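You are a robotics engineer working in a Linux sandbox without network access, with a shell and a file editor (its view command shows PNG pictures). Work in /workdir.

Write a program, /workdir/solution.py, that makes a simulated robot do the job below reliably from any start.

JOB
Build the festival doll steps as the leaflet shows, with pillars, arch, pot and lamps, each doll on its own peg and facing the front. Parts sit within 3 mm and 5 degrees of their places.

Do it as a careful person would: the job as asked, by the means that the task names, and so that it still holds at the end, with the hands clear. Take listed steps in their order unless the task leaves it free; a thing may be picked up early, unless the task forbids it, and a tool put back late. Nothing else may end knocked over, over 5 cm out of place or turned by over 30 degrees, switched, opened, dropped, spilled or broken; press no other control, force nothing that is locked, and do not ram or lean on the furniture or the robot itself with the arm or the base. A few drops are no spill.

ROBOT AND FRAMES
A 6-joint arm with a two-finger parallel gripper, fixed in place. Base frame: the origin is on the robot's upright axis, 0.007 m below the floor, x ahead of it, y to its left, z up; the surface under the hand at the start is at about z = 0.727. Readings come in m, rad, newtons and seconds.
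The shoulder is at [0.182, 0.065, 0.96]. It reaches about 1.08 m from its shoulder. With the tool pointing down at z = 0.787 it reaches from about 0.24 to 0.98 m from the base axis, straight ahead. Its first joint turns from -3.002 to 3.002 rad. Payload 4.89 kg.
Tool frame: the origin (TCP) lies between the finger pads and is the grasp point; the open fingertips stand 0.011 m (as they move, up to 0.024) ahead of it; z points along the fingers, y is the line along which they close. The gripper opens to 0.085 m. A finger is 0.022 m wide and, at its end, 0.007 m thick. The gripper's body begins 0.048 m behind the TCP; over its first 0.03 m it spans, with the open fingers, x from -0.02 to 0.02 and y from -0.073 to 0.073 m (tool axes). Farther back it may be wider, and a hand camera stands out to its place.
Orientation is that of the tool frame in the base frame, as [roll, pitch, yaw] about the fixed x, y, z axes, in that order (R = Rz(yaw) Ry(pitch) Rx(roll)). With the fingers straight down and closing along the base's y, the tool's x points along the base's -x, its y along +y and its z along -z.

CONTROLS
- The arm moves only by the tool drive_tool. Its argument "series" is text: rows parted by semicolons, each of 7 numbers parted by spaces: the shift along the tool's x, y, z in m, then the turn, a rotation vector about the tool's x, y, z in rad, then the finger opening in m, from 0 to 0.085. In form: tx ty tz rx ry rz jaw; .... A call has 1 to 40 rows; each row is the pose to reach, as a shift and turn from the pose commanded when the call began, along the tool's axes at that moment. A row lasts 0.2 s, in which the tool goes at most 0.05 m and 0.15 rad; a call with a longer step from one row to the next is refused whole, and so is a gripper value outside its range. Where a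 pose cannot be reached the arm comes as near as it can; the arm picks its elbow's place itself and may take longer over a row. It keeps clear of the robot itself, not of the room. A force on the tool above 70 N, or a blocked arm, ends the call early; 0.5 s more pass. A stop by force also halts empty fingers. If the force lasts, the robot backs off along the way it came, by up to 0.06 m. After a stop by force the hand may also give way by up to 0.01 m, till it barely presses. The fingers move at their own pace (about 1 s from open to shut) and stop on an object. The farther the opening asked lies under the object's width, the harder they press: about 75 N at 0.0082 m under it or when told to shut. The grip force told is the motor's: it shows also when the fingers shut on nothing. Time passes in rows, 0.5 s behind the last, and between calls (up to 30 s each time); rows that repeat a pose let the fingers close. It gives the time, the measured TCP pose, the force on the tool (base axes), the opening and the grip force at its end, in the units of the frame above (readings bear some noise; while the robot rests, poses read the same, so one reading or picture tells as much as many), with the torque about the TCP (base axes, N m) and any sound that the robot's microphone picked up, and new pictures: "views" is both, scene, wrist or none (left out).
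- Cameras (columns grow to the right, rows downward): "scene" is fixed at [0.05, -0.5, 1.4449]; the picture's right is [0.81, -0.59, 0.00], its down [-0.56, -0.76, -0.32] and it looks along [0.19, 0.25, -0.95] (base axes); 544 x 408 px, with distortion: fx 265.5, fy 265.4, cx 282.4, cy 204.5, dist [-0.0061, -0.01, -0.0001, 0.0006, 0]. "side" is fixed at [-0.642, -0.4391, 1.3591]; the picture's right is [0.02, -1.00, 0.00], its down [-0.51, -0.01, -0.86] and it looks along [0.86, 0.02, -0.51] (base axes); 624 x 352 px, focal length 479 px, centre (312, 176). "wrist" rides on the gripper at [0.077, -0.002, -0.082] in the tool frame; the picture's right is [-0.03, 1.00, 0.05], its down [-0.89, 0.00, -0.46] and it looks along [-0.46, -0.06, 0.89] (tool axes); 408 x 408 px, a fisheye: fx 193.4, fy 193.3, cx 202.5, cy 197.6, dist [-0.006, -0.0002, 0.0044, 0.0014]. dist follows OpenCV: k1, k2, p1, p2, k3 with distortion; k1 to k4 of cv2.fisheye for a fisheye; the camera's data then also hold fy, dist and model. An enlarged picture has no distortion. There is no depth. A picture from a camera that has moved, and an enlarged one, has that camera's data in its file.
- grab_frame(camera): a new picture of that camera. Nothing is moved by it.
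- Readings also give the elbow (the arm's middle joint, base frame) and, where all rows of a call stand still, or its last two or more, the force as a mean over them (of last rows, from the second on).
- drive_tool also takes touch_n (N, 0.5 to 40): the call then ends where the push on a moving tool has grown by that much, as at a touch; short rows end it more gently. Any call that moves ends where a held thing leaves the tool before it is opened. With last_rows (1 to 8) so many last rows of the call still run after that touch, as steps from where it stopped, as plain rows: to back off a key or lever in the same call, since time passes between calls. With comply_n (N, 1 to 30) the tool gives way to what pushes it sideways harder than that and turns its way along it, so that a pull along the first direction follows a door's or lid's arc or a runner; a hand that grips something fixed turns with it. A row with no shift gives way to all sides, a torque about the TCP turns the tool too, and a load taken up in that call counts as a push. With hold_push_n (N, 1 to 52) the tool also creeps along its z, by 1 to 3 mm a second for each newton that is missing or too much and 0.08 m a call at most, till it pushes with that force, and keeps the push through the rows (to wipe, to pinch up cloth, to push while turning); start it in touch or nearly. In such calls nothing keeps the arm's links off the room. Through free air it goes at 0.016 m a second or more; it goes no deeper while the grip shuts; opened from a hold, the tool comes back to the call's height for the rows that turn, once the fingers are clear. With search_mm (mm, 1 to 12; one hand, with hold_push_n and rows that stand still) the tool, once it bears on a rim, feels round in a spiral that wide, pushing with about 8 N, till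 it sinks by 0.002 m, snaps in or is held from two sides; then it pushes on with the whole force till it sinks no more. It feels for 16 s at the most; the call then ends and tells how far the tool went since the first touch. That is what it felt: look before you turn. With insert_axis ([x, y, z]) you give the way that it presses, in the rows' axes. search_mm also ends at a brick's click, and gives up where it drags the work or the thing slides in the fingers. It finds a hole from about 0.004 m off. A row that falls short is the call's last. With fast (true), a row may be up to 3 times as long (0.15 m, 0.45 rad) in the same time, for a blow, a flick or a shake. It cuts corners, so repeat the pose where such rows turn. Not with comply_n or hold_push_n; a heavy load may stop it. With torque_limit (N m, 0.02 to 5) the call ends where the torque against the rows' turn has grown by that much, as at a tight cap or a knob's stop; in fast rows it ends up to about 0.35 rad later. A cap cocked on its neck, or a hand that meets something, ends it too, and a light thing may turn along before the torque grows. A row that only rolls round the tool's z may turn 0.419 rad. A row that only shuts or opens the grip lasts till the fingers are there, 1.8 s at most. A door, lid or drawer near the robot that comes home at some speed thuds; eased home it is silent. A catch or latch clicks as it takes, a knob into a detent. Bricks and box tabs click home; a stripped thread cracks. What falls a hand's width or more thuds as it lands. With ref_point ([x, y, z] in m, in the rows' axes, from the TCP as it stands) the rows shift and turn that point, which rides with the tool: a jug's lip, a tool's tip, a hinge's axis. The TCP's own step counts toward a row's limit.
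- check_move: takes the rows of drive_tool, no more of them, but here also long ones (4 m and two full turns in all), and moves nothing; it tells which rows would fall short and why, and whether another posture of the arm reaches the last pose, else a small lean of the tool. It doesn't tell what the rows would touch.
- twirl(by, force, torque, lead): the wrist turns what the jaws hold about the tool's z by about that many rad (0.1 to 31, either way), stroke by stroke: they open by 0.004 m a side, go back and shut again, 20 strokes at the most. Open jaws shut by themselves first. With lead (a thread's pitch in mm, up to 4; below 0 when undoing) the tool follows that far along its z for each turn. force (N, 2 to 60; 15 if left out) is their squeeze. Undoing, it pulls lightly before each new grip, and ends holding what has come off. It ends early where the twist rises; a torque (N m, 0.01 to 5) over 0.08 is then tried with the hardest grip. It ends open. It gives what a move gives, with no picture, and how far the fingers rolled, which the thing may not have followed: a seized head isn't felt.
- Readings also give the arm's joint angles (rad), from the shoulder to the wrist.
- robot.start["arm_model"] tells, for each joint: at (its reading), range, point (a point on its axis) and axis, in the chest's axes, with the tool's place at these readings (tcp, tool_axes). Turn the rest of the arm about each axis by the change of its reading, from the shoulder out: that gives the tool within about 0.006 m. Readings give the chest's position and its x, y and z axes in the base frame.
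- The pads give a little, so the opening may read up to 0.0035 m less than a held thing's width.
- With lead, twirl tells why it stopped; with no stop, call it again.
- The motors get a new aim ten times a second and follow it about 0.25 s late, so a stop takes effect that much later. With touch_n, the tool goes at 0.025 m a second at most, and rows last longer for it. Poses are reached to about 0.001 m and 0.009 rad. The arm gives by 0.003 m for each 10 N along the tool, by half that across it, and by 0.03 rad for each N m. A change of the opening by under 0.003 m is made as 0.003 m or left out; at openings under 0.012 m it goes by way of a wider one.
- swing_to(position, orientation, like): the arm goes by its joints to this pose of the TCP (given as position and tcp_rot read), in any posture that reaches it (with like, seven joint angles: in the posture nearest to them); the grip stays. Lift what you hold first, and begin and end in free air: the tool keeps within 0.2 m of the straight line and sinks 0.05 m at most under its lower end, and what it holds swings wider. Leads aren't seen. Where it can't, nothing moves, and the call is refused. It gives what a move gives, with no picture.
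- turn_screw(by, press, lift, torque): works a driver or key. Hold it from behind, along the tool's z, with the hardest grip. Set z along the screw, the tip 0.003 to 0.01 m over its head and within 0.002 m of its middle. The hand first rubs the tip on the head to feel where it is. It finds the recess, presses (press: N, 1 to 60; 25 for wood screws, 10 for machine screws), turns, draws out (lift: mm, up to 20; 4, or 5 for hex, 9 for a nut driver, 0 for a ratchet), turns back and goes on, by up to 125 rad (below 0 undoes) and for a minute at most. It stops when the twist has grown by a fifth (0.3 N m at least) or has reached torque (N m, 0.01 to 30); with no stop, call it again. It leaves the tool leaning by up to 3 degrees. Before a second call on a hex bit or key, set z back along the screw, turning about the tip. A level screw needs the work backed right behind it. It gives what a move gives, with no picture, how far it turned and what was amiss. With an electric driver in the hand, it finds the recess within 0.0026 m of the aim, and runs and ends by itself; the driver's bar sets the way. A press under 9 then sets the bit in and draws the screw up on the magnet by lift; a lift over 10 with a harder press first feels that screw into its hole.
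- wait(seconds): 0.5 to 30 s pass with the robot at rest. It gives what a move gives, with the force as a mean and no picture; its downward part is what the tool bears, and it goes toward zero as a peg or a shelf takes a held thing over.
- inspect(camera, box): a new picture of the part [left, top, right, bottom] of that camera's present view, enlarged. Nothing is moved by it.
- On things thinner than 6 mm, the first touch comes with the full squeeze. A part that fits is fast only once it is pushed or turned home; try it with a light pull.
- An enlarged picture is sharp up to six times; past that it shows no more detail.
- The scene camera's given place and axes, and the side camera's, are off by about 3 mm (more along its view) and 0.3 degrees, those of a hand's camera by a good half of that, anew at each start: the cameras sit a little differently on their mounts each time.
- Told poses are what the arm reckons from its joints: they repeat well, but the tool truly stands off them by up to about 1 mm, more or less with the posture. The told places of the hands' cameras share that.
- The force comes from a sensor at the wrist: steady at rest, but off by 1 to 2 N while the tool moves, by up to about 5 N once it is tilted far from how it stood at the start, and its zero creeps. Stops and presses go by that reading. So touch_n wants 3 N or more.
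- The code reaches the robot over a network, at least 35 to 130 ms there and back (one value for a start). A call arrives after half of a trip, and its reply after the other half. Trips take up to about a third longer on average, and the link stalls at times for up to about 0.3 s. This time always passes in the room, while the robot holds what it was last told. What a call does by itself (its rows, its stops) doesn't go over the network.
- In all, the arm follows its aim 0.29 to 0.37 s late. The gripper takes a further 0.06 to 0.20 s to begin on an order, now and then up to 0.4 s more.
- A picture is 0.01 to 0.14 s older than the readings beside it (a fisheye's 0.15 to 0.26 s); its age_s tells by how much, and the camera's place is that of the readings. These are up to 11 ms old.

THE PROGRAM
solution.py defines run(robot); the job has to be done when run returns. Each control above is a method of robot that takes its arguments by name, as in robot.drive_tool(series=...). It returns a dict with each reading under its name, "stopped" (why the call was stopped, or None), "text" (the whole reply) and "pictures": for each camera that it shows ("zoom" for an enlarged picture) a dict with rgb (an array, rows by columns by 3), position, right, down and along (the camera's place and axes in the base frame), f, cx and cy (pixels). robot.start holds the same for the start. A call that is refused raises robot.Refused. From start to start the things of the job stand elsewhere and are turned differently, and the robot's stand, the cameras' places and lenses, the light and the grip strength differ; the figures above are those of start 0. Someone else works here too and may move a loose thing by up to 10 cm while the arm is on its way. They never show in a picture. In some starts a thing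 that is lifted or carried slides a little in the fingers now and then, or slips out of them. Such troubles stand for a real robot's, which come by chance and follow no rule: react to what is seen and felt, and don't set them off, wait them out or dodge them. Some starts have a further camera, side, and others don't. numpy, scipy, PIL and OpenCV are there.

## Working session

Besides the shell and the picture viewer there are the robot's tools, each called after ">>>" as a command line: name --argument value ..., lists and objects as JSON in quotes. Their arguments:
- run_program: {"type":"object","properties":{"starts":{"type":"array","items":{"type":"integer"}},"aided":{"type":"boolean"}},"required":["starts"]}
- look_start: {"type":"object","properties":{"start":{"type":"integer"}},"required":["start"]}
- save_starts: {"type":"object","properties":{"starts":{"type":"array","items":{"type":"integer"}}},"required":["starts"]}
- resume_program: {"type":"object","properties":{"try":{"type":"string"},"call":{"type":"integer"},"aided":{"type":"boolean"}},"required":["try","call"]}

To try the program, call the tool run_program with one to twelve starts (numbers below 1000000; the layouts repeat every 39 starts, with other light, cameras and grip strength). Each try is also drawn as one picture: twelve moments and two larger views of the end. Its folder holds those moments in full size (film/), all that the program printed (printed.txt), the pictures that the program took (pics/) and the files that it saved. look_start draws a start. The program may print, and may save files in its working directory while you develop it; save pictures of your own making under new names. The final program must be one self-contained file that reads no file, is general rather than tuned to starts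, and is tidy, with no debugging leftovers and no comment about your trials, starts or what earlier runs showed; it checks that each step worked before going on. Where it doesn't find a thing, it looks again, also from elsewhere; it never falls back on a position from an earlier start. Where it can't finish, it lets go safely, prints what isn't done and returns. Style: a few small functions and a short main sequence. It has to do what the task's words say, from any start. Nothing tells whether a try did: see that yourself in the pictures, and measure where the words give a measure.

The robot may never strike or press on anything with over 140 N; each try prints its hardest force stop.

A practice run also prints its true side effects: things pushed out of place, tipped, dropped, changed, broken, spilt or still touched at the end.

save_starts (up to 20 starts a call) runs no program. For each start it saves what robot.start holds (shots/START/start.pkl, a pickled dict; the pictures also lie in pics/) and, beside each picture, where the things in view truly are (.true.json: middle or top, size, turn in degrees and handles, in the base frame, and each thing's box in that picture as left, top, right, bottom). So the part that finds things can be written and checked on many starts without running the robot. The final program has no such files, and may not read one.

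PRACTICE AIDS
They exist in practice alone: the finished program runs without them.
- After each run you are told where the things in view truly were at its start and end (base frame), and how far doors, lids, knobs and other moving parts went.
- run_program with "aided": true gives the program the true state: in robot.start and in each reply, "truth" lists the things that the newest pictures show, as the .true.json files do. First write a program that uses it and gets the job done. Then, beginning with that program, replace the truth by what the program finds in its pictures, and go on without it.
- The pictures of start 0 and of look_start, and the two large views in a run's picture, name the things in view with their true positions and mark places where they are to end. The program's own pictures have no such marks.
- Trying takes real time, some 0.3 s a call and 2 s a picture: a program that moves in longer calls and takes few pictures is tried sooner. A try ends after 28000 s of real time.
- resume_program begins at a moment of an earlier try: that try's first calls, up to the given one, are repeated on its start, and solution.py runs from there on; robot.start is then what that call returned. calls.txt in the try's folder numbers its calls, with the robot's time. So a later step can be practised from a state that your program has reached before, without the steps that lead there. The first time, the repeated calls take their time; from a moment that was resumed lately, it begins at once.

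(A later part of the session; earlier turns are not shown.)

```bash
cd /workdir && cat src/d_see.py src/e_find.py
```

```text
# ---------------------------------------------------------------- fitting models to pictures

class Body:
    """A shape at a pose; size is the metres that one of the shape's units measures."""

    def __init__(self, shape, T=None, size=MM):
        self.shape, self.T, self.size = shape, T, size

    def outer(self, points):
        return apply(self.T, np.asarray(points) * self.size)

    def inner(self, points):
        return apply(inverse(self.T), points) / self.size

    def hides(self, points, eye):
        return self.shape.hides(self.inner(points), self.inner(eye))


class View:
    """An enlarged (pinhole) picture; lens holds the corrections to the camera's told place, axes and focus."""

    def __init__(self, picture, lens=None, hand=None):
        self.rgb = cv2.GaussianBlur(picture["rgb"].astype(np.float32), (0, 0), 0.7)
        self.told = np.eye(4)
        axes = np.stack([picture[k] for k in ("right", "down", "along")], 1)
        self.told[:3, :3], self.told[:3, 3] = Rotation.from_matrix(axes).as_matrix(), picture["position"]
        self.told_f, self.centre, self.hand = picture["f"], np.array([picture["cx"], picture["cy"]]) - 0.5, hand
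        self.correct(np.zeros(7) if lens is None else lens)

    def correct(self, lens):
        self.T = self.told @ moved(np.eye(4), lens[:3], lens[3:6])
        self.f, self.eye = self.told_f * (1 + lens[6]), self.T[:3, 3]

    def project(self, points):
        c = (points - self.eye) @ self.T[:3, :3]
        return self.centre + self.f * c[..., :2] / np.maximum(c[..., 2:], 1e-3)

    def shows(self, points, others=()):
        uv = self.project(points)
        seen = ((uv > 3) & (uv < np.array(self.rgb.shape[1::-1]) - 4)).all(-1)
        for body in [*others, self.hand]:
            if body is not None and seen.any():
                seen[seen] = ~body.hides(points[seen], self.eye)
        return seen


def sample(image, uv):
    """The image's values at an array of pixel positions."""
    flat = np.asarray(uv, np.float32).reshape(-1, 2)
    rows = np.pad(flat, ((0, 1024 - len(flat) % 1024), (0, 0))).reshape(-1, 1024, 2)
    out = cv2.remap(image, rows, None, cv2.INTER_LINEAR, borderMode=cv2.BORDER_REPLICATE)
    return out.reshape(-1, *image.shape[2:])[:len(flat)].reshape(*np.shape(uv)[:-1], *image.shape[2:])


def edges_across(view, uv, normal, reach):
    """For each point, the places along its normal (in pixels) where the colour jumps, and how plainly."""
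    steps = np.arange(-reach - 2, reach + 3)
    line = uv[:, None] + steps[:, None] * normal[:, None]
    along = normal[:, None, ::-1] * [1, -1]
    colour = sum(sample(view.rgb, line + k * along) for k in (-1.5, 0, 1.5)) / 3
    jump = norm(colour[:, 2:] - colour[:, :-2], axis=-1)
    a, b, c = jump[:, :-2], jump[:, 1:-1], jump[:, 2:]
    peak = (b > a) & (b >= c)
    contrast = b / (colour[:, 2:-2].max(-1) + 40)
    places = steps[2:-2] + peak * 0.5 * (c - a) / np.maximum(2 * b - a - c, 1e-6)
    return places, peak * contrast ** 2 / (contrast ** 2 + 0.08 ** 2)


class Traces:
    """A body's visible edges in one view, with the picture's edges beside them (in m)."""

    def __init__(self, body, view, others, reach):
        points, tangents = body.shape.edges(body.inner(view.eye))
        seen = view.shows(body.outer(points), others)
        self.view, self.points = view, points[seen]
        there = body.outer(self.points)
        self.uv = view.project(there)
        self.normal = unit(view.project(body.outer(self.points + tangents[seen])) - self.uv)[:, ::-1] * [1, -1]
        self.pixel = ((there - view.eye) @ view.T[:3, 2]) ** 2 / norm(there - view.eye, axis=1) / view.f
        if len(there):
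            pixels = int(np.clip(reach / np.median(self.pixel), 3, 60))
            places, self.plain = edges_across(view, self.uv, self.normal, pixels)
            self.places = places * self.pixel[:, None]

    def shifts(self, body):
        return ((self.view.project(body.outer(self.points)) - self.uv) * self.normal).sum(1) * self.pixel

    def pull(self, shifts, slack):
        """Where the nearby edges draw each point, and how surely (0 to 1)."""
        slack = np.maximum(slack, 0.6 * self.pixel)[:, None]
        w = self.plain * np.exp(-0.5 * ((self.places - shifts[:, None]) / slack) ** 2)
        total = w.sum(1) + 1e-12
        return (w * self.places).sum(1) / total, 1.25 * total / (total + 0.25)


def leeway(across, up, tip, turn):
    """A spread for fit, from mm and degrees."""
    return [across * MM, across * MM, up * MM, tip * DEG, tip * DEG, turn * DEG]


def fit(body, views, spread, reach=4 * MM, others=(), lens=None):
    """Lays the body's edges on those in the views and returns the share of them that are there.

    spread tells how far each figure may be off: x, y, z and three turns in the body's axes, then, when
    the camera is being calibrated, the body's size and the seven figures of the lens.
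    """
    spread = np.array(spread, float)
    spread[5] *= bool(body.shape.boxes)
    T, size, first_lens = body.T, body.size, np.copy(lens)
    free = np.eye(len(spread))[spread > 0] * spread

    def take(x):
        d = x @ free
        body.T = T @ moved(np.eye(4), d[:3], d[3:6])
        if lens is not None:
            body.size, lens[:] = size * (1 + d[6]), first_lens + d[7:]
            for view in views:
                view.correct(lens)

    x, sure = np.zeros(len(free)), [0.0]
    for wide, narrow in ((reach / 2, reach / 6), (reach / 5, 0.3 * MM), (0.4 * MM, 0.25 * MM)):
        traces = [t for t in (Traces(body, view, others, 2.5 * wide) for view in views) if len(t.points)]
        if sum(len(t.points) for t in traces) < 25:
            return 0.0
        slopes = []
        for step in np.eye(len(x)) * 0.01:
            take(x + step)
            slopes.append([t.shifts(body) / 0.01 for t in traces])
        slopes = [np.stack(s, 1) for s in zip(*slopes)]
        J, dx = np.vstack(slopes), np.zeros(len(x))
        for slack in np.geomspace(wide, narrow, 10):
            goal, sure = map(np.concatenate, zip(*(t.pull(s @ dx, slack) for t, s in zip(traces, slopes))))
            JW = J.T * sure / (2.5 * slack) ** 2
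            dx = np.linalg.solve(JW @ J + np.eye(len(x)), JW @ goal - x)
        x = x + dx
        take(x)
    return float(np.mean(sure))


# ---------------------------------------------------------------- finding things

TABLE_Z, MAT, KIT_SIZE = 0.73, np.array([0.77, 0.32]), 0.96 * MM
PALETTE = {
    "red": (128, 47, 51), "green": (48, 88, 54), "blue": (44, 58, 94), "yellow": (125, 98, 46),
    "pink": (124, 65, 88), "orange": (128, 65, 47), "white": (160, 148, 140), "purple": (77, 52, 90),
    "gold": (145, 112, 58), "brass": (160, 130, 75), "silver": (125, 112, 105), "mirror": (58, 62, 80),
    "leaf": (50, 100, 65), "bud": (120, 82, 56), "head": (52, 46, 44), "ivory": (145, 122, 105),
    "scarlet": (160, 66, 62), "wood": (160, 116, 85)}


def tone(rgb):
    """Two hues and the brightness, on a log scale."""
    c = np.log(np.asarray(rgb, np.float32) + 12)
    return np.stack([c[..., 0] - c[..., 1], c[..., 2] - c[..., 1], c.max(-1)], -1)


def mat_likeness(rgb):
    red, blue, _ = np.moveaxis(tone(rgb), -1, 0)
    return np.clip((blue - red) / 0.2, 0, 1) * (red < 0.08) * (blue > -0.05)


def likeness(tones, names):
    """How like the named colours these tones are, from 0 to 1."""
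    known, which = np.unique(names, return_inverse=True)
    off = (tones - tone([PALETTE[name] for name in known])[which]) / (0.2, 0.24, 0.5)
    return 1 / (1 + (off ** 2).sum(-1) / 6) ** 3


def colour_match(body, views, others):
    """How well the views show the body's colours where it faces them."""
    points, normals, names = body.shape.skin
    total, count = 0.0, 0
    for view in views:
        eye = body.inner(view.eye)
        seen = (unit(eye - points) * normals).sum(1) > 0.3
        seen[seen] = ~body.shape.hides(points[seen], eye) & view.shows(body.outer(points[seen]), others)
        if seen.any():
            total += likeness(tone(sample(view.rgb, view.project(body.outer(points[seen])))), names[seen]).sum()
            count += seen.sum()
    return total / (count + 1)


class Survey:
    """A patch of the table, seen in some views, in which shapes are sought at all places and turns."""

    def __init__(self, views, T, extent, cell=1.5 * MM):
        self.views, self.T, self.cell, self.fields = views, T, cell, {}
        x, y = np.meshgrid(*(np.arange(-e / 2, e / 2, cell) for e in extent))
        self.grid = apply(T, np.stack([x, y, 0 * x], -1)).astype(np.float32)
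        self.padded = [fft.next_fast_len(n + 64) for n in x.shape]

    def mean(self, height, measure):
        """A measure of the pictures as they look from above at a height, averaged over the views."""
        points, total, count = self.grid + np.float32(height * UP), 0, 0
        for view in self.views:
            seen = view.shows(points[::4, ::4]).repeat(4, 0).repeat(4, 1)[:len(points), :points.shape[1]]
            total, count = total + seen * measure(sample(view.rgb, view.project(points))), count + seen
        return total / np.maximum(count, 1)

    def bare_spots(self):
        bare = ndimage.median_filter(self.mean(0, mat_likeness), 3) > 0.3
        return self.grid[::10, ::10][ndimage.distance_transform_edt(bare)[::10, ::10] * self.cell > 0.022]

    def field(self, level):
        """The spectrum of the edge directions at a height in mm."""
        def directions(rgb):
            g = cv2.Sobel(rgb, -1, 1, 0) + 1j * cv2.Sobel(rgb, -1, 0, 1)
            g = (g * g).sum(-1) / (4 * (rgb.mean(-1) + 50)) ** 2
            return g / (abs(g) + 0.12 ** 2)

        if level not in self.fields:
            self.fields[level] = fft.fft2(self.mean(level * MM, directions).astype(np.complex64), self.padded)
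        return self.fields[level]

    def sweep(self, body, rest, yaws, count):
        """The likeliest poses of a body that lies as rest tells."""
        lying = Body(body.shape, rest, body.size)
        points, tangents = body.shape.edges(lying.inner(100 * UP))
        points, tangents = lying.outer(points), tangents @ rest[:3, :3].T
        level = abs(tangents[:, 2]) < 0.6
        spot, way = points[level, :2] @ [1, 1j] / self.cell, unit(tangents[level, :2]) @ [1j, -1]
        heights = np.round(points[level, 2] / (4 * MM)) * 4
        rows, columns = self.grid.shape[:2]
        best, turn = np.zeros((2, rows, columns), np.float32)
        for yaw in yaws:
            at, spectrum = np.round(spot * np.exp(1j * yaw)), 0
            for height in np.unique(heights):
                stencil, k = np.zeros(self.padded, np.complex64), heights == height
                np.add.at(stencil, (at[k].imag.astype(int), at[k].real.astype(int)), way[k] ** 2 * np.exp(2j * yaw))
                spectrum = spectrum + self.field(height) * fft.fft2(stencil).conj()
            score = fft.ifft2(spectrum).real[:rows, :columns] / len(spot)
            turn[score > best], best = yaw, np.maximum(best, score)
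        skin, _, names = body.shape.skin
        height = lying.outer(skin[names == body.shape.colour])[:, 2].mean()
        colour = ndimage.uniform_filter(self.mean(height, lambda rgb: likeness(tone(rgb), [body.shape.colour])), 15)
        peaks = np.argwhere((best == ndimage.maximum_filter(best, int(0.02 / self.cell))) & (best > 0.05))
        peaks = sorted(map(tuple, peaks), key=lambda k: -best[k] * (colour[k] + 0.1))[:count]
        return [pose(self.grid[k], heading(self.T) + turn[k]) @ rest for k in peaks]


def find_mat(views):
    """The rough pose of the blue mat, with x along it, and how well it stands out."""
    survey = Survey(views, pose((0.3, 0, TABLE_Z)), (1.8, 2.2), 0.01)
    blue = survey.mean(0, mat_likeness).astype(np.float32)
    y, x = np.mgrid[-0.5:0.505:0.01, -0.5:0.505:0.01]
    found = []
    for yaw in np.arange(0, np.pi, 2 * DEG):
        p = (x + 1j * y) * np.exp(-1j * yaw)
        out = np.maximum(abs(p.real) - MAT[0] / 2, abs(p.imag) - MAT[1] / 2)
        inside, around = (out < 0) & (out > -0.07), (out > 0) & (out < 0.04)
        score = cv2.filter2D(blue, -1, inside / inside.sum() - around / around.sum(), borderType=cv2.BORDER_CONSTANT)
        found.append((score.max(), pose(survey.grid.reshape(-1, 3)[score.argmax()], yaw)))
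    return max(found, key=lambda f: f[0])


def find_facing(doll, views, others):
    """Turns a doll's pose about its axis so that its face and eyes match the views; returns how well they do."""
    radius = 9.4
    yaw, z = np.meshgrid(np.arange(0, 360, 0.25) * DEG, np.arange(-2.5, 4.9, 0.25))
    arc, head = abs(wrap(yaw)) * radius, toward(yaw) * np.sqrt(radius ** 2 - z ** 2)[..., None] + UP * z[..., None]
    face = np.clip(np.min([13 - arc, 4.15 - z, np.hypot(arc - 3.85, z - 0.5) - 1.3], 0) / 0.4, -1, 1)
    score, total, points = np.zeros(yaw.shape[1]), 1, head + UP * doll.shape.head
    for view in views:
        twin = Body(doll.shape, doll.T, doll.size)
        fit(twin, [view], leeway(0.5, 0, 1, 0), MM, others)
        weight = np.maximum((unit(twin.inner(view.eye) - points) * unit(head)).sum(-1) - 0.35, 0)
        weight *= view.shows(twin.outer(points), others)
        if weight.any():
            light = tone(sample(view.rgb, view.project(twin.outer(points))))[..., 2]
            skin = np.clip((light - np.percentile(light[weight > 0], 4) - 0.4) / 0.3, -1, 1) * weight
            score, total = score + fft.irfft((fft.rfft(skin) * fft.rfft(face).conj()).sum(0)), total + weight.sum()
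    doll.T = doll.T @ pose(yaw=yaw[0, score.argmax()])
    return float(score.max() / total)
```

```bash
cd /workdir && cat src/f_arm.py src/g_bench.py
```

```text
# ---------------------------------------------------------------- the arm

OPEN, FIRST_AXIS = 0.085, np.array([0.06, 0, 0.96])


def hand_pose(at, yaw, lean=0.0):
    """The tool pointing down, with its camera on the side of yaw and leaning that way."""
    return pose(at, yaw, lean, np.pi)


def wrist(T):
    """For a tool pose: the angles of the first and last joint, and the middles of the wrist's links."""
    last = T[:3, 3] - 0.242 * T[:3, 2]
    x, y, _ = last - FIRST_AXIS
    swing = np.arctan2(y, x) - np.arcsin(min(0.134 / np.hypot(x, y), 1))
    across = toward(swing + np.pi / 2)
    back = unit(np.cross(across, T[:3, 2]))
    roll = np.arctan2(np.cross(back, T[:3, 0]) @ T[:3, 2], back @ T[:3, 0])
    links = np.array([(0, 0), (0.06, 0), (0.12, 0), (0.1, -0.07), (0.1, -0.14)]) @ [back, across]
    return swing, roll, last + links


def elbow(T):
    """Where the upper arm ends at a tool pose, as seen from above."""
    swing, _, links = wrist(T)
    out, high = (links[-1] - FIRST_AXIS) @ np.transpose([toward(swing), UP])
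    far = np.hypot(out, high)
    rise = np.arctan2(high, out) + np.arccos(min((0.425 ** 2 - 0.392 ** 2 + far ** 2) / (0.85 * far), 1))
    return FIRST_AXIS + 0.425 * np.cos(rise) * toward(swing) + 0.134 * toward(swing + np.pi / 2)


def reachable(T):
    """Whether the pose points downward, is within the joints' ranges and keeps the forearm off the robot's mast."""
    swing, roll, links = wrist(T)
    return T[2, 2] < -0.5 and swing > -1.84 and abs(roll) < 2.98 and 0.22 < norm((links[0] - FIRST_AXIS)[:2]) < 0.86


def way(A, B, step):
    """Poses on the straight way from A to B, turning the way round that the last joint allows."""
    (swing_a, roll_a, _), (swing_b, roll_b, _) = wrist(A), wrist(B)
    by_joints = (swing_b - swing_a) - (roll_b - roll_a)
    yaw = UP * (by_joints + wrap(heading(B) - heading(A) - by_joints))
    shift, lean = B[:3, 3] - A[:3, 3], turn_between(A, moved(B, turn=-yaw))
    n = int(max(norm(shift) / step, (norm(yaw) + norm(lean)) / 0.14)) + 1
    return [moved(moved(A, shift * t, lean * t), turn=yaw * t) for t in np.arange(1, n + 1) / n]


def in_steps(change, step):
    return np.fix(change / step + 0.42 * np.sign(change)) * step


class Arm:
    def __init__(self, robot):
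        self.robot, self.jaw, self.lens = robot, OPEN, np.zeros(7)
        self.read(robot.start)
        self.fisheye = View(robot.start["pictures"]["wrist"])
        self.mount = inverse(self.T) @ self.fisheye.T

    def read(self, reply):
        self.T, self.width = pose(reply["position"], *reply["tcp_rot"][::-1]), reply["width"]
        self.force = np.array(reply["ft_force"])
        return reply.get("stopped")

    def series(self, origin, poses):
        rows, turn = [], np.zeros(3)
        for step in inverse(origin) @ poses:
            short = turn_between(np.eye(4), step)
            turn = min(short, short - 2 * np.pi * unit(short), key=lambda t: norm(t - turn))
            rows.append(" ".join(f"{value:.6f}" for value in (*step[:3, 3], *turn, self.jaw)))
        return "; ".join(rows)

    def rows(self, goals, step=0.048):
        return [T for A, B in zip((self.T, *goals), goals) for T in way(A, B, step)]

    def can_go(self, *goals):
        poses = self.rows(goals)
        series = self.series(self.T, poses[::-(len(poses) // 40 + 1)][::-1])
        return "would fall short" not in self.robot.check_move(series=series)

    def drive(self, poses, **options):
        """Runs through the poses; returns why the arm stopped short, if it did."""
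        origin = self.T
        while poses:
            turns = np.cumsum([norm(turn_between(A, B)) for A, B in zip([origin, *poses], poses[:40])])
            n = int((turns < 3).sum())
            stopped = self.read(self.robot.drive_tool(series=self.series(origin, poses[:n]), **options))
            if stopped and "left the tool" in stopped:
                raise Trouble("the part slipped out of the fingers")
            if stopped:
                return stopped
            origin, poses = poses[n - 1], poses[n:]
        return None

    def go(self, *goals, step=0.048):
        """Goes straight from goal to goal through free air."""
        stopped = self.drive(self.rows(goals, step) + [goals[-1]] * 2)
        if stopped:
            raise Trouble(f"the arm stopped: {stopped}")
        if norm(self.force) > 15:
            raise Trouble("the hand met something")
        if norm((goals[-1] - self.T)[:3, 3]) > 0.01 or norm(turn_between(self.T, goals[-1])) > 0.05:
            raise Trouble("the arm fell short of its goal")

    def settle(self, goal, point=(0, 0, 0)):
        """Brings a point of the tool as near to where it is at the goal as the arm's steps (1 mm, 0.5 degrees) allow."""
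        for _ in range(3):
            turned = moved(self.T, turn=in_steps(turn_between(self.T, goal), 0.5 * DEG))
            aim = moved(turned, in_steps(apply(goal, point) - apply(turned, point), MM))
            if not np.allclose(aim, self.T):
                self.go(aim, step=0.01)

    def feel(self, goal, force, step=4 * MM):
        """Moves slowly to the goal, or until the tool meets that force."""
        return self.drive(way(self.T, goal, step), touch_n=force)

    def press(self, depth):
        """Goes down until the held part bears, giving way to the chamfers that it meets."""
        floor = self.T[2, 3] - depth
        self.feel(moved(self.T, -(depth + 4 * MM) * UP), 4, MM)
        for _ in range(3):
            z = self.T[2, 3]
            if z > floor + MM:
                self.drive(way(self.T, moved(self.T, (floor - 4 * MM - z) * UP), 0.5 * MM), touch_n=15, comply_n=1)
            if self.T[2, 3] > z - 0.7 * MM:
                return

    def grip(self, opening):
        self.jaw = opening
        self.drive([self.T] * 3)

    def look(self, points):
        """An enlarged picture of the hand's camera that takes in these points."""
        c = apply(inverse(self.T @ self.mount), points)
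        flat = np.clip(c[:, :2] / np.maximum(c[:, 2:], 0.01), -1, 1)
        half = np.clip(0.55 * np.ptp(flat, axis=0).max(), 0.17, 0.85)
        ends = np.clip((flat.min(0) + flat.max(0)) / 2, half - 1, 1 - half) + [[-half], [half]]
        box = self.fisheye.centre + self.fisheye.f * np.arctan(norm(ends, axis=1))[:, None] * unit(ends)
        reply = self.robot.inspect(camera="wrist", box=box.round().astype(int).ravel().tolist())
        return View(reply["pictures"]["zoom"], self.lens, Body(hand_shape(round(self.width / MM)), self.T))

    def viewpoint(self, target, distance, yaw, slant, lean=0.0):
        """The tool pose from which the camera sees the target from the side of yaw, at a slant from above."""
        T = hand_pose(target + distance * (np.sin(slant) * toward(yaw) + np.cos(slant) * UP), yaw, lean)
        return moved(T, -T[:3, :3] @ self.mount[:3, 3])


# ---------------------------------------------------------------- what stands where

SURE = 0.11  # the least match at which a part counts as seen
ELBOW_ROOM = 0.58  # how far from the mat's middle the elbow may stand out into the unseen room behind the robot


class Part(Body):
    def __init__(self, name, T=None, size=KIT_SIZE):
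        super().__init__(KIT[name], T, size)
        self.name, self.seat = name, None

    def outline(self):
        return self.outer(self.shape.corners)

    def fallen(self):
        return tilt(self.T) > 25 * DEG


class Bench:
    """The parts on the mat, and the moves and looks that keep clear of them."""

    def __init__(self, robot):
        self.arm = Arm(robot)
        self.mat = self.bare = self.held = self.hold = self.taken_from = None
        self.parts = [Part(name) for name in KIT for _ in range(COUNTS.get(name, 1))]
        self.plinth, self.rack, self.leaflet = self.parts[0], Body(RACK), Body(LEAFLET_ROOM)

    def others(self, *skip):
        if self.held:
            self.held.T = self.arm.T @ self.hold
        return [b for b in (self.rack, *self.parts) if b.T is not None and b not in skip]

    def cloud(self, *skip):
        return np.vstack([b.outer(b.shape.cloud) for b in (self.leaflet, *self.others(*skip))])

    def room(self, T, opening, cloud):
        """The least gap that hand and wrist leave at a pose."""
        hand, links = hand_shape(round(opening / MM), True), wrist(T)[2]
        high = cloud[cloud[:, 2] > links[:, 2].min() - 0.09]
        return min(hand.gap(apply(inverse(T), cloud) / MM) * MM, cdist(high, links).min(initial=1) - 0.055,
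                   min(apply(T, hand.corners * MM)[:, 2].min(), links[:, 2].min() - 0.065) - self.mat[2, 3])

    def elbow_room(self, T):
        return ELBOW_ROOM - apply(inverse(self.mat), elbow(T))[1]

    def passable(self, T, cloud):
        if self.held and self.held.shape.gap(apply(inverse(T @ self.hold), cloud) / self.held.size) < 29:
            return False
        openings = [self.arm.width] + [OPEN] * (not self.held and self.arm.width < OPEN - MM)
        return all(self.room(T, opening, cloud) > 15 * MM for opening in openings)

    def lifted(self, T, cloud):
        """The lowest pose at or over T where the hand, with what it holds, is well clear of everything."""
        while not self.passable(T, cloud):
            T = moved(T, 0.015 * UP)
        return T

    def route(self, goal):
        """A low, free way to the goal, bowed away from the robot if need be; None if the arm can't go there."""
        start, cloud = self.arm.T, self.cloud(self.held)
        floor = np.median([start[2, 3], goal[2, 3], self.mat[2, 3] + 0.15])
        A, B = (moved(T, (floor - T[2, 3]) * UP) for T in (start, goal))
        line = [A, *way(A, B, 0.035)]
        middle = line[len(line) // 2]
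        for bow in (0, 0.06, 0.12, 0.2):
            bend = moved(middle, bow * unit((middle[:3, 3] - FIRST_AXIS) * (1, 1, 0)))
            line = [start, *way(A, bend, 0.036), *way(bend, B, 0.036)[:-1], goal]
            heights, k = np.array([self.lifted(T, cloud)[2, 3] for T in line]), np.arange(len(line))
            heights = (heights - 0.03 * np.maximum(abs(k - k[:, None]) - 1, 0)).max(1)
            line = [moved(T, (z - T[2, 3]) * UP) for T, z in zip(line, heights)]
            poses = [line[0], *line, line[-1], goal]
            if min(map(self.elbow_room, poses)) > min(self.elbow_room(start) - 0.01, 0) and self.arm.can_go(*poses):
                return poses
        return None

    def travel(self, goal):
        route = self.route(goal)
        if route is None:
            raise Trouble("there is no free way")
        self.arm.go(*route)

    def watch(self, points, yaw, slant=40 * DEG, distance=0.24, lean=0.0):
        """Looks at the points from the side of yaw, or from the nearest side that is free."""
        target, cloud = (points.min(0) + points.max(0)) / 2, self.cloud(self.held)
        changes = [(turn, more) for turn in np.arange(-12, 12) * 15 * DEG for more in np.arange(0, 0.25, 0.04)]
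        for turn, more in sorted(changes, key=lambda c: abs(c[0]) + 8 * c[1]):
            T = self.arm.viewpoint(target, distance + more, yaw + turn, slant, lean)
            if reachable(T) and self.elbow_room(T) > 0.01 and self.passable(T, cloud) and (route := self.route(T)):
                self.arm.go(*route)
                return self.arm.look(points)
        raise Trouble("there is no free place to look from")

    def set_mat(self, T):
        """Takes this as the mat's pose, with y toward the robot, and leaves room for the leaflet behind it."""
        self.mat = T @ pose(yaw=np.pi * (T[:2, 1] @ T[:2, 3] > 0))
        self.leaflet.T = self.mat @ pose((0, -MAT[1] / 2 - 0.07, 0), roll=0.25)

    def scan(self, turn=0.0, lift=0.0):
        """Pictures of the whole mat, from the robot's side and from above."""
        yaw, stations = heading(self.mat) + np.pi / 2 + turn, np.array([-0.29, -0.1, 0.1, 0.29])
        return [self.watch(apply(self.mat, ring(x, 0, 0, 0.19 + lift)), yaw, slant * DEG, distance + lift, lean * DEG)
                for side, slant, distance, lean in ((1, 32, 0.38, 10), (-1, -8, 0.36, -28)) for x in side * stations]

    def find_plinth(self, views):
        survey, found = Survey(views, self.mat, MAT + 0.14, 4 * MM), []
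        for quarter in range(4):
            for T in survey.sweep(self.plinth, pose(), (90 * quarter + np.arange(0, 90, 3)) * DEG, 1):
                plinth = Part("plinth", T)
                found.append((fit(plinth, views, leeway(5, 8, 0, 3) + [0.03] + [0] * 7, 12 * MM, lens=self.arm.lens),
                              plinth))
        quality, plinth = max(found, key=lambda f: f[0], default=(0, None))
        if quality < 0.6:
            raise Trouble("the plinth was not found")
        self.plinth.T, self.plinth.size = plinth.T, plinth.size

    def calibrate(self, views):
        """Measures the plinth from all round, and by it the kit's size and the camera's true place."""
        plinth, home = self.plinth, wrist(hand_pose(self.plinth.T[:3, 3], 0))[0] + np.pi
        more = [self.watch(plinth.outline(), home + turn * DEG, (lean + 15) * DEG, 0.3, lean * DEG)
                for turn, lean in zip(range(-135, 141, 55), (20, -20) * 3)]
        for _ in range(2):
            fit(plinth, views + more, leeway(3, 5, 0, 1) + [0.02] + [3 * MM] * 3 + [0.004] * 3 + [0], 5 * MM,
                lens=self.arm.lens)
        for part in self.parts:
            part.size = plinth.size
        mat = find_mat(views)[1]
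        self.set_mat(moved(mat, (plinth.T[2, 3] - mat[2, 3]) * UP))
        return more

    def match(self, part, views, spread, reach=6 * MM):
        """Fits a part to the views, and tells how well its edges and colours agree with them (0 to 1)."""
        others, views = self.others(part), [view for view in views if view.shows(part.outline()).any()]
        core = part.outer([part.shape.box.mean(0) * (1, 1, k) for k in (0.4, 0.8)])
        if any(b.shape.gap(b.inner(core)) < 3 for b in others) or colour_match(part, views, others) < 0.12:
            return 0.0
        quality, colour = fit(part, views, spread, reach, others), colour_match(part, views, others)
        shown = sum(view.shows(part.outer(part.shape.skin[0][::3]), others).mean() for view in views)
        return quality ** 2 * (min(2 * colour, 0.4) if part.shape.boxes else colour) * min(shown / 1.5, 1)

    def standing_guesses(self, survey, name):
        """Places where something like this part stands on the mat, or for a tread lies on the battens."""
        part = Part(name, size=self.plinth.size)
        yaws = np.arange(0, 360 if name == "side" else 180, 2) * DEG if part.shape.boxes else [0]
        rests = [pose(8 * part.size * UP, pitch=a * DEG) for a in (0, -5, 5)] if name == "tread" else [pose()]
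        return [Part(name, T, part.size) for rest in rests for T in survey.sweep(part, rest, yaws, 30 if name == "side" else 12)]

    def identify(self, guesses, views, spread):
        """Gives the guessed places to the lost parts, the surest first."""
        scores = {guess: self.match(guess, views, spread) for guess in guesses}
        for guess in sorted(guesses, key=scores.get, reverse=True):
            part = next((p for p in self.parts if p.name == guess.name and p.T is None), None)
            if part and scores[guess] > SURE / 2 and self.match(guess, views, spread, 3 * MM) > SURE:
                part.T = guess.T

    def find_standing(self, views):
        survey = Survey(views, self.mat, MAT + 0.2)
        for kind in ("side", "tread", "arch", None):
            lost = [p for p in self.parts if p.T is None and (p.name if p.shape.boxes else None) == kind]
            guesses = [g for name in sorted({p.name for p in lost}) for g in self.standing_guesses(survey, name)]
            self.identify(guesses, views, leeway(4, 1, 3 * (kind == "tread"), 2))
            if kind == "side" and sum(p.T is not None for p in lost) == 2:
                self.rack.T = moved(lost[0].T, (lost[1].T - lost[0].T)[:3, 3] / 2)

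    def take_stock(self):
        self.set_mat(find_mat([View(self.arm.robot.start["pictures"]["scene"])])[1])
        views = self.scan()
        self.find_plinth(views)
        self.calibrate(views)
        self.find_parts(views)

    def check_loose(self, views):
        """Forgets the places of loose parts that the views no longer show there; tells whether all were there."""
        loose = [p for p in self.parts[1:] if p.T is not None and not p.seat and p is not self.held]
        for part in loose:
            others, twin = self.others(part), Part(part.name, part.T, part.size)
            showing = [view for view in views if view.shows(part.outer(part.shape.cloud[::7]), others).mean() > 0.6]
            if showing and fit(twin, showing, leeway(1, 0.5, 0.5, 0.5), 2 * MM, others) < 0.35:
                part.T = None
        return all(p.T is not None for p in loose)

    def find_lost(self):
        for turn, lift in ((0, 0), (0.7, 0.06), (-0.7, 0.03)):
            if any(p.T is None for p in self.parts):
                self.arm.grip(OPEN)
                views = self.scan(turn, lift)
                self.check_loose(views)
                self.find_parts(views, fallen=True)

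    def examine(self, part):
        """Measures a part from two sides, a doll also from its front."""
        yaws, views, doll = [], [], isinstance(part.shape, Doll)
        spread = leeway(3, 2, 3 if part.shape.boxes or part.fallen() else 1, 3)
        yaw, self.arm.jaw = heading(self.arm.T), OPEN
        while len(views) < 2 or (doll and len(views) < 3 and abs(wrap(yaw - np.array(yaws))).min() > 30 * DEG):
            views.append(self.watch(part.outline(), yaw, *((35 * DEG, 0.27, 15 * DEG) if part.shape.boxes else ())))
            yaws.append(heading(self.arm.T))
            if fit(part, views, spread, 6 * MM, self.others(part)) < 0.4:
                part.T = None
                raise Trouble(f"the {part.name} is not where it was")
            if doll:
                find_facing(part, views, self.others(part))
            front = wrap(heading(part.T) - yaws[-1]) if doll else wrist(self.arm.T)[1] / 9
            yaw = yaws[-1] + (np.copysign(max(abs(front), 45 * DEG), front) if len(views) < 2 else front)
```

```bash
cd /workdir && cat src/h_build.py dev/hook.py
```

```text
# ---------------------------------------------------------------- taking and setting parts

JAW_PLAY = 8 * MM
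GRIPS = {  # where the fingertips go (x, z), their turn, the part's width there, and a cost that counts like room
    "side": [(-50, 90, 90, 50, 0)],
    "tread": [(x, z, 0, 48, abs(x) / 20 + z / 2) for x in range(-60, 61, 20) for z in (2, 4.5)],
    "arch": [(0, 16, 0, 12, 0)], "pillar": [(0, 62, 0, 22, 0), (0, 72, 0, 22, 1)], "lamp": [(0, 16, 0, 23, 0)],
    "pot": [(0, 14, 0, 31, 0), (0, 18, 0, 31, 1)], "doll": [(0, 20, 0, 24.5, 0)]}


def grips(part):
    """Ways to hold a part: the tool's pose in the part's axes, the width and the cost."""
    doll = isinstance(part.shape, Doll)
    for x, z, turn, width, cost in GRIPS["doll" if doll else part.name]:
        to_tcp = pose(-fingertips(width * part.size / MM) * MM * UP)
        for lean in range(-40, 41, 10) if part.name == "tread" else (-15, 0, 15, 25):
            rise = 11 * abs(np.sin(lean * DEG)) * bool(part.shape.boxes)
            tips = ((x, 0, z + rise) - toward(turn * DEG) * lean / 6) * part.size
            yield (hand_pose(tips, turn * DEG, lean * DEG) @ to_tcp, width * part.size,
                   (cost + abs(lean - 15 * doll) / 10) * MM)


def raising_grips(part):
    """Steep grips, as for grips, by which a fallen part can be stood up."""
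    x, z, turn, width, _ = GRIPS["doll" if isinstance(part.shape, Doll) else part.name][0]
    middle = np.array([x, 0, {"side": 104, "pillar": 79, "lamp": 28}.get(part.name, z + 6)]) * part.size
    for lean in (-55, -45, -35, 35, 45, 55):
        for past in (9, 6, 3, 0) if not part.shape.boxes else (0, -3, -5, -7):
            to_tcp = pose((past - fingertips(width * part.size / MM)) * MM * UP)
            yield hand_pose(middle, turn * DEG, lean * DEG) @ to_tcp, width * part.size, -past * MM


class Seat:
    """A part's place: on a point of one part that stands already, or across the points of two."""

    def __init__(self, plinth, bearers, point):
        self.plinth, self.bearers, self.point = plinth, bearers, np.array(point, float)
        cloud = bearers[0].shape.cloud
        self.depth = (cloud[norm((cloud - point)[:, :2], axis=1) < 5, 2].max() - point[2]) * plinth.size

    def pose(self):
        ends = np.array([bearer.outer(self.point) for bearer in self.bearers])
        x, y, _ = ends[-1] - ends[0]
        return pose(ends.mean(0), np.arctan2(y, x) if len(ends) > 1 else heading(self.plinth.T))

    def holds(self, part, slack):
        off = inverse(self.pose()) @ part.T
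        turn = {"pillar": 0, "lamp": 0, "pot": 0, "tread": wrap(2 * heading(off)) / 2,
                "arch": wrap(2 * heading(off)) / 2}.get(part.name, heading(off))
        return norm(off[:3, 3]) < 2.5 * MM and max(tilt(off), abs(turn)) < slack


def plan(bench, part, goal, any_side=False):
    """The roomiest grip that suits the part both where it is and at the goal, with its width, or None.

    The axes of a part that is alike from several sides are turned to the side by which it is to be held.
    """
    cloud, found, doll = bench.cloud(part), [], isinstance(part.shape, Doll)
    yaws = np.arange(-60, 61, 10) if doll and not any_side else np.arange(-180, 180, 180 if part.shape.boxes else 10)

    def rate(T, width):
        if abs(T[2, 1]) > 0.6 or not reachable(T):
            return -np.inf
        room = min(bench.room(T, width + JAW_PLAY, cloud), bench.elbow_room(moved(T, 0.09 * UP)))
        if room < (0.4 if part.shape.boxes else 2) * MM:
            return -np.inf
        return min(room, 6 * MM) - 0.2 * MM * abs(wrist(T)[1]) - 20 * MM * abs(T[2, 1])

    for grip, width, cost in raising_grips(part) if part.fallen() and (any_side or not doll) else grips(part):
        turned = [grip @ pose(yaw=yaw * DEG) if part.name == "side" else pose(yaw=yaw * DEG) @ grip for yaw in yaws]
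        here, there = (np.array([rate(T @ G, width) for G in turned]) for T in (part.T, goal))
        if doll or part.name == "side":
            scores = here + there - cost - np.tanh(abs(yaws) / 60) * 3 * MM
            found += [(score, G, G, width) for score, G in zip(scores, turned)]
        else:
            found.append((here.max() + there.max() - cost, turned[here.argmax()], turned[there.argmax()], width))
    for score, here, there, width in sorted(found, key=lambda f: -f[0])[:12]:
        if score > -np.inf and bench.arm.can_go(part.T @ here) and bench.arm.can_go(goal @ there):
            part.T = part.T @ here @ inverse(there)
            return there, width
    return None


def pick(bench, part, grip, width):
    arm = bench.arm
    clear = max(part.outline()[:, 2].max() + 0.04, bench.mat[2, 3] + 0.125)
    above = (clear - (part.T @ grip)[2, 3]) * UP
    bench.travel(moved(part.T @ grip, above))
    view = arm.look(ring(*part.T[:3, 3], 0.11))
    if not bench.check_loose([view]):
        raise Trouble("something has been moved")
    fit(part, [view], leeway(1, 0, 0, 0.3), 2 * MM, bench.others(part))
    arm.jaw = width + JAW_PLAY
    arm.go(moved(part.T @ grip, above))
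    if arm.feel(part.T @ grip, 6):
        raise Trouble(f"the fingers met something on the way to the {part.name}")
    arm.settle(part.T @ grip, (0, 0, 0.015))
    arm.grip(0.0)
    if abs(arm.width - width) > 4 * MM:
        raise Trouble(f"the {part.name} is not in the fingers")
    bench.held, bench.hold, bench.taken_from = part, inverse(arm.T) @ part.T, part.T
    arm.go(moved(arm.T, 0.04 * UP), step=0.008)


def measure_hold(bench, also=()):
    """Looks how the part sits in the fingers, in which it may have slid; returns the view.

    One picture hardly tells depth, so a slide is believed only where it fits plainly better than none.
    """
    arm, part, others, found = bench.arm, bench.held, bench.others(bench.held), []
    view = arm.look(np.vstack([part.outline(), *also]))
    guesses = [(0, 0, None, 0)] + [(z, 0, leeway(0, 4, 0, 0), 0.06) for z in (6, -2, -8, -14, -20, -26)]
    guesses += [(z, tip, leeway(3, 3, 4, 2), 0.15) for z in (0, -8, -16) for tip in (-12, 0, 12)]
    for z, tip, spread, doubt in guesses:
        twin = Part(part.name, moved(arm.T @ pose(pitch=tip * DEG) @ bench.hold, z * MM * UP), part.size)
        if spread:
            fit(twin, [view], spread, 5 * MM, others)
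        rough, quality = twin.T, fit(twin, [view], leeway(1, 0, 0.5, 0.5), 3 * MM, others)
        found.append((quality - doubt - 40 * abs((twin.T - rough)[:, 3] @ arm.T[:, 0]), twin.T))
    quality, T = max(found, key=lambda f: f[0])
    if quality < 0.35:
        raise Trouble(f"the {part.name} is not to be seen in the fingers")
    part.T, bench.hold = T, inverse(arm.T) @ T
    return view


def insert(bench, seat):
    """Lowers the held part a little in front of its seat, clear of the step behind, then onto the seat."""
    arm, front = bench.arm, 3 * MM * bench.plinth.T[:3, 0]
    low, high = (seat.depth + 4 * MM) * UP, (seat.depth + 0.03) * UP
    bench.travel(moved(seat.pose(), high + front) @ inverse(bench.hold))
    for nudge in (np.zeros(3), np.zeros(3), *(1.5 * MM * toward(heading(arm.T) + np.arange(8) * 135 * DEG))):
        view = measure_hold(bench, ring(*seat.pose()[:3, 3], 0.035))
        for bearer in seat.bearers:
            fit(bearer, [view], leeway(0.7, 0, 0, 0.2), 2 * MM, bench.others(bearer))
        goal = moved(seat.pose(), nudge) @ inverse(bench.hold)
        if not arm.feel(moved(goal, low + front), 6):
            arm.settle(moved(goal, low), bench.hold[:3, 3])
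            arm.press(low[2])
            measure_hold(bench)
            if (bench.held.T - seat.pose())[2, 3] < np.clip(seat.depth / 2 - MM, 3 * MM, 5 * MM):
                return
        arm.go(moved(arm.T, (goal - arm.T)[2, 3] * UP + high), moved(goal, high + front), step=0.008)
    raise Trouble(f"the {bench.held.name} does not go home")


def release(bench):
    arm, cloud = bench.arm, bench.cloud()
    bench.held = None
    arm.grip(min(arm.width + JAW_PLAY, OPEN) if arm.jaw == 0 else arm.jaw)
    arm.go(bench.lifted(arm.T, cloud), step=0.015)


def set_down(bench, goal):
    bench.travel(moved(goal, 0.03 * UP) @ inverse(bench.hold))
    measure_hold(bench)
    bench.arm.go(moved(goal, 0.012 * UP) @ inverse(bench.hold), step=0.008)
    bench.arm.feel(moved(bench.arm.T, -0.022 * UP), 4, MM)
    release(bench)


def let_go(bench):
    """Frees the hand after a mishap; a part that it still holds goes back to where it was taken."""
    for _ in range(2):
        bench.arm.grip(bench.arm.jaw)
        if bench.held and bench.arm.width > 4 * MM:
            try:
                set_down(bench, bench.taken_from)
            except Trouble as trouble:
                print("While putting a part back:", trouble)
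    release(bench)


def free_places(bench, part):
    """Upright poses on the bare mat, the roomiest and nearest first."""
    room = cdist(bench.bare[:, :2], bench.cloud(part)[:, :2]).min(1)
    order = np.argsort(0.05 * norm(bench.bare - part.T[:3, 3], axis=1) - np.minimum(room, 0.07))
    return [pose(bench.bare[k], heading(bench.mat) + yaw * DEG) for k in order[:18:3] for yaw in (45, 90, 0, 135, -45)]


def turn_aside(bench, part, seat):
    """Sets a part down where it can then be taken the way that its seat needs."""
    was = part.T
    for place in free_places(bench, part):
        part.T = place
        onward = plan(bench, part, seat.pose())
        part.T = was
        if onward and (grip := plan(bench, part, place, any_side=True)):
            pick(bench, part, *grip)
            return set_down(bench, place)
    raise Trouble(f"there is no room to take the {part.name}")


def bring(bench, part, seat, slack=3 * DEG):
    """Brings a part to its seat, until it is seen to sit there."""
    part.seat = None
    for _ in range(10):
        try:
            if part.T is None:
                bench.find_lost()
            if part.T is None:
                break
            bench.examine(part)
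            if seat.holds(part, slack):
                part.seat = seat
                return part
            if grip := plan(bench, part, seat.pose()):
                pick(bench, part, *grip)
                insert(bench, seat)
                release(bench)
            else:
                turn_aside(bench, part, seat)
        except (Trouble, bench.arm.robot.Refused) as trouble:
            print("Trying again:", trouble)
            let_go(bench)
            if part.T is not None:
                bench.find_lost()
    raise Trouble(f"the {part.name} could not be set in its place")


def put(bench, name, bearers, point):
    part = min((p for p in bench.parts if p.name == name and not p.seat), key=lambda p: p.T is None)
    return bring(bench, part, Seat(bench.plinth, bearers, point))


def put_row(bench, tread, left, middle, right):
    for name, k in ((middle, 0), (left, -1), (right, 1)):
        put(bench, name, [tread], (k * DOLL_PITCH, 0, TREAD_TOP))


def build(bench):
    """The leaflet's steps, in their order; left and right are as seen from the front."""
    sides = [put(bench, "side", [bench.plinth], (SLOT_X, y, PLINTH_TOP - SLOT_DEPTH)) for y in (-SPAN, SPAN)]
    bottom, middle, top = [put(bench, "tread", sides, (x, 0, z)) for x, z in STEPS]
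    put_row(bench, top, "red", "pot", "green")
    x, z = STEPS[-1]
    pillars = [put(bench, "pillar", [side], (x, 0, z + TREAD_TOP)) for side in sides]
    put(bench, "arch", pillars, (0, 0, PILLAR_TOP))
    put_row(bench, middle, "blue", "pink", "yellow")
    put_row(bench, bottom, "white", "orange", "purple")
    for y in (-LAMP_Y, LAMP_Y):
        put(bench, "lamp", [bench.plinth], (LAMP_X, y, PLINTH_TOP))


def run(robot):
    bench = Bench(robot)
    try:
        bench.take_stock()
        build(bench)
        print("The doll steps are built.")
    except Trouble as trouble:
        print(f"Not finished: {trouble}. Not in place:", ", ".join(p.name for p in bench.parts[1:] if not p.seat))


# ======== development logging
import pickle as _pk, time as _tm, sys as _sys, traceback as _tb
_log=open('log.txt','w',buffering=1); _S=dict(clock=0,calls=0,views=0,b=None); _t0=_tm.time(); _rec=open('rec.pkl','wb')
def L(*a): print('%d/%.0f'%(_S['calls'],_S['clock']),*a,file=_log)
def _f(v,k=1): return '['+' '.join('%.*f'%(k,x) for x in np.ravel(v))+']'
def _d(A,B):
    D=inverse(A)@B; return _f(D[:3,3]/MM)+_f(turn_between(np.eye(4),D)/DEG)
_vi=View.__init__
def _nvi(s,p,lens=None,hand=None):
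    _vi(s,p,lens,hand); s.n=_S['views']=_S['views']+1
    if hand is not None:
        b=_S['b']; q={k:v for k,v in p.items() if k!='rgb'}; q['png']=cv2.imencode('.png',p['rgb'])[1]
        _pk.dump(dict(n=s.n,p=q,lens=lens.copy(),T=hand.T,w=b.arm.width,call=_S['calls'],truth=_S.get('truth'),by=_sys._getframe(2).f_code.co_name+'<'+_sys._getframe(3).f_code.co_name,mat=b.mat,rack=b.rack.T,size=b.plinth.size,
            hold=b.hold,held=b.parts.index(b.held) if b.held else None,parts=[(x.name,x.T,bool(x.seat)) for x in b.parts]),_rec); _rec.flush()
View.__init__=_nvi
_fit=fit
def fit(body,views,spread,*a,**k):
    T=body.T; q=_fit(body,views,spread,*a,**k); by=_sys._getframe(1).f_code.co_name
    if by=='measure_hold': _S['q'].append((q,body.T))
    elif by not in('candidates','check_loose','find_plinth') or (by=='check_loose' and q<0.5): L('  fit',by,getattr(body,'name','?'),[v.n for v in views][-3:],'q%.2f'%q,_d(T,body.T))
    return q
_ff=find_facing
def find_facing(doll,views,others):
    T=doll.T; q=_ff(doll,views,others); L('  facing',doll.name,'q%.2f'%q,'d%.1f'%(heading(inverse(T)@doll.T)/DEG),'yaw %.1f'%(wrap(heading(doll.T)+np.pi/2)/DEG)); return q
_feel=Arm.feel
def _nfeel(s,goal,*a,**k):
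    T=s.T; F=s.force; r=_feel(s,goal,*a,**k); _S['first']=s.T; by=_sys._getframe(1).f_code.co_name
    if r and by!='press': L('  feel',by,'%.1f'%((goal-T)[2,3]/MM),'went',_f((s.T-T)[:3,3]/MM),'F',_f(s.force-F))
    return r
Arm.feel=_nfeel
_press=Arm.press
def _npress(s,d):
    T=s.T; F=s.force; _press(s,d); seat=_sys._getframe(1).f_locals.get('seat'); b=_S['b']
    if seat: L('  insert from',_d(seat.pose(),T@b.hold),'first %.1f'%((inverse(seat.pose())@_S['first']@b.hold)[2,3]/MM),'to',_f((inverse(seat.pose())@s.T@b.hold)[:3,3]/MM),'F',_f(s.force-F))
    else: L('  press %.1f'%(d/MM),'went',_f((s.T-T)[:3,3]/MM))
Arm.press=_npress
_holds=Seat.holds
def _nholds(s,p,*a):
    r=_holds(s,p,*a)
    if norm((s.pose()-p.T)[:3,3])<0.03: L('SEATED' if r else 'NOT SEATED',p.name,_f((inverse(s.pose())@p.T)[:3,3]/MM),'tilt %.1f'%(tilt(p.T)/DEG),'turn %.1f'%(heading(inverse(s.pose())@p.T)/DEG))
    return r
Seat.holds=_nholds
_pick=pick
def pick(b,p,G,w):
    L('PICK',p.name,_sys._getframe(1).f_code.co_name,'yaw %.0f lean %.0f'%(heading(G)/DEG,-np.arcsin(G[2,0])/DEG),_f(G[:3,3]/MM,0),'room %.1f'%(b.room(p.T@G,w+JAW_PLAY,b.cloud(p))/MM))
    _pick(b,p,G,w); L('  width %.1f'%(b.arm.width/p.size))
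_mh=measure_hold
def measure_hold(b,*a):
    H=b.hold; _S['q']=[]; v=_mh(b,*a); Q=[q for q,T in _S['q'][::2]]
    L('  hold',b.held.name,[v.n],'q0 %.2f qz %.2f qf %.2f'%(Q[0],max(Q[1:7]),max(Q[7:])),'final q%.2f'%[q for q,T in _S['q'] if T is b.held.T][-1],_f((b.hold-H)[:3,3]/MM),_f(turn_between(H,b.hold)/DEG)); return v
_bi=Bench.__init__
def _nbi(s,r): _S['b']=s; _bi(s,r)
Bench.__init__=_nbi
def _ti(s,m): Exception.__init__(s,m); L('TROUBLE',m,'<'.join(f.name for f in _tb.extract_stack()[-2:-7:-1]))
Trouble.__init__=_ti
class _Rob:
    def __init__(s,r): s._r=r; s.start=r.start; s.Refused=r.Refused
    def __getattr__(s,n):
        def call(**k):
            o=getattr(s._r,n)(**k); _S['calls']+=1; _S['clock']=o.get('clock',_S['clock']); _S['truth']=o.get('truth')
            odd={a:b for a,b in o.items() if b and isinstance(b,str) and a!='text' and 'hardest' not in a and 'so far' not in a and n!='inspect'}
            if odd and not(k.get('touch_n') and 'as much as was asked' in odd.get('stopped','') and len(odd)<3): L('  !',n,str(odd)[:230])
            return o
        return call
_run=run
def run(robot):
    _run(_Rob(robot)); print('real %.0f s, cpu %.0f s, %d views'%(_tm.time()-_t0,_tm.process_time(),_S['views']))
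```

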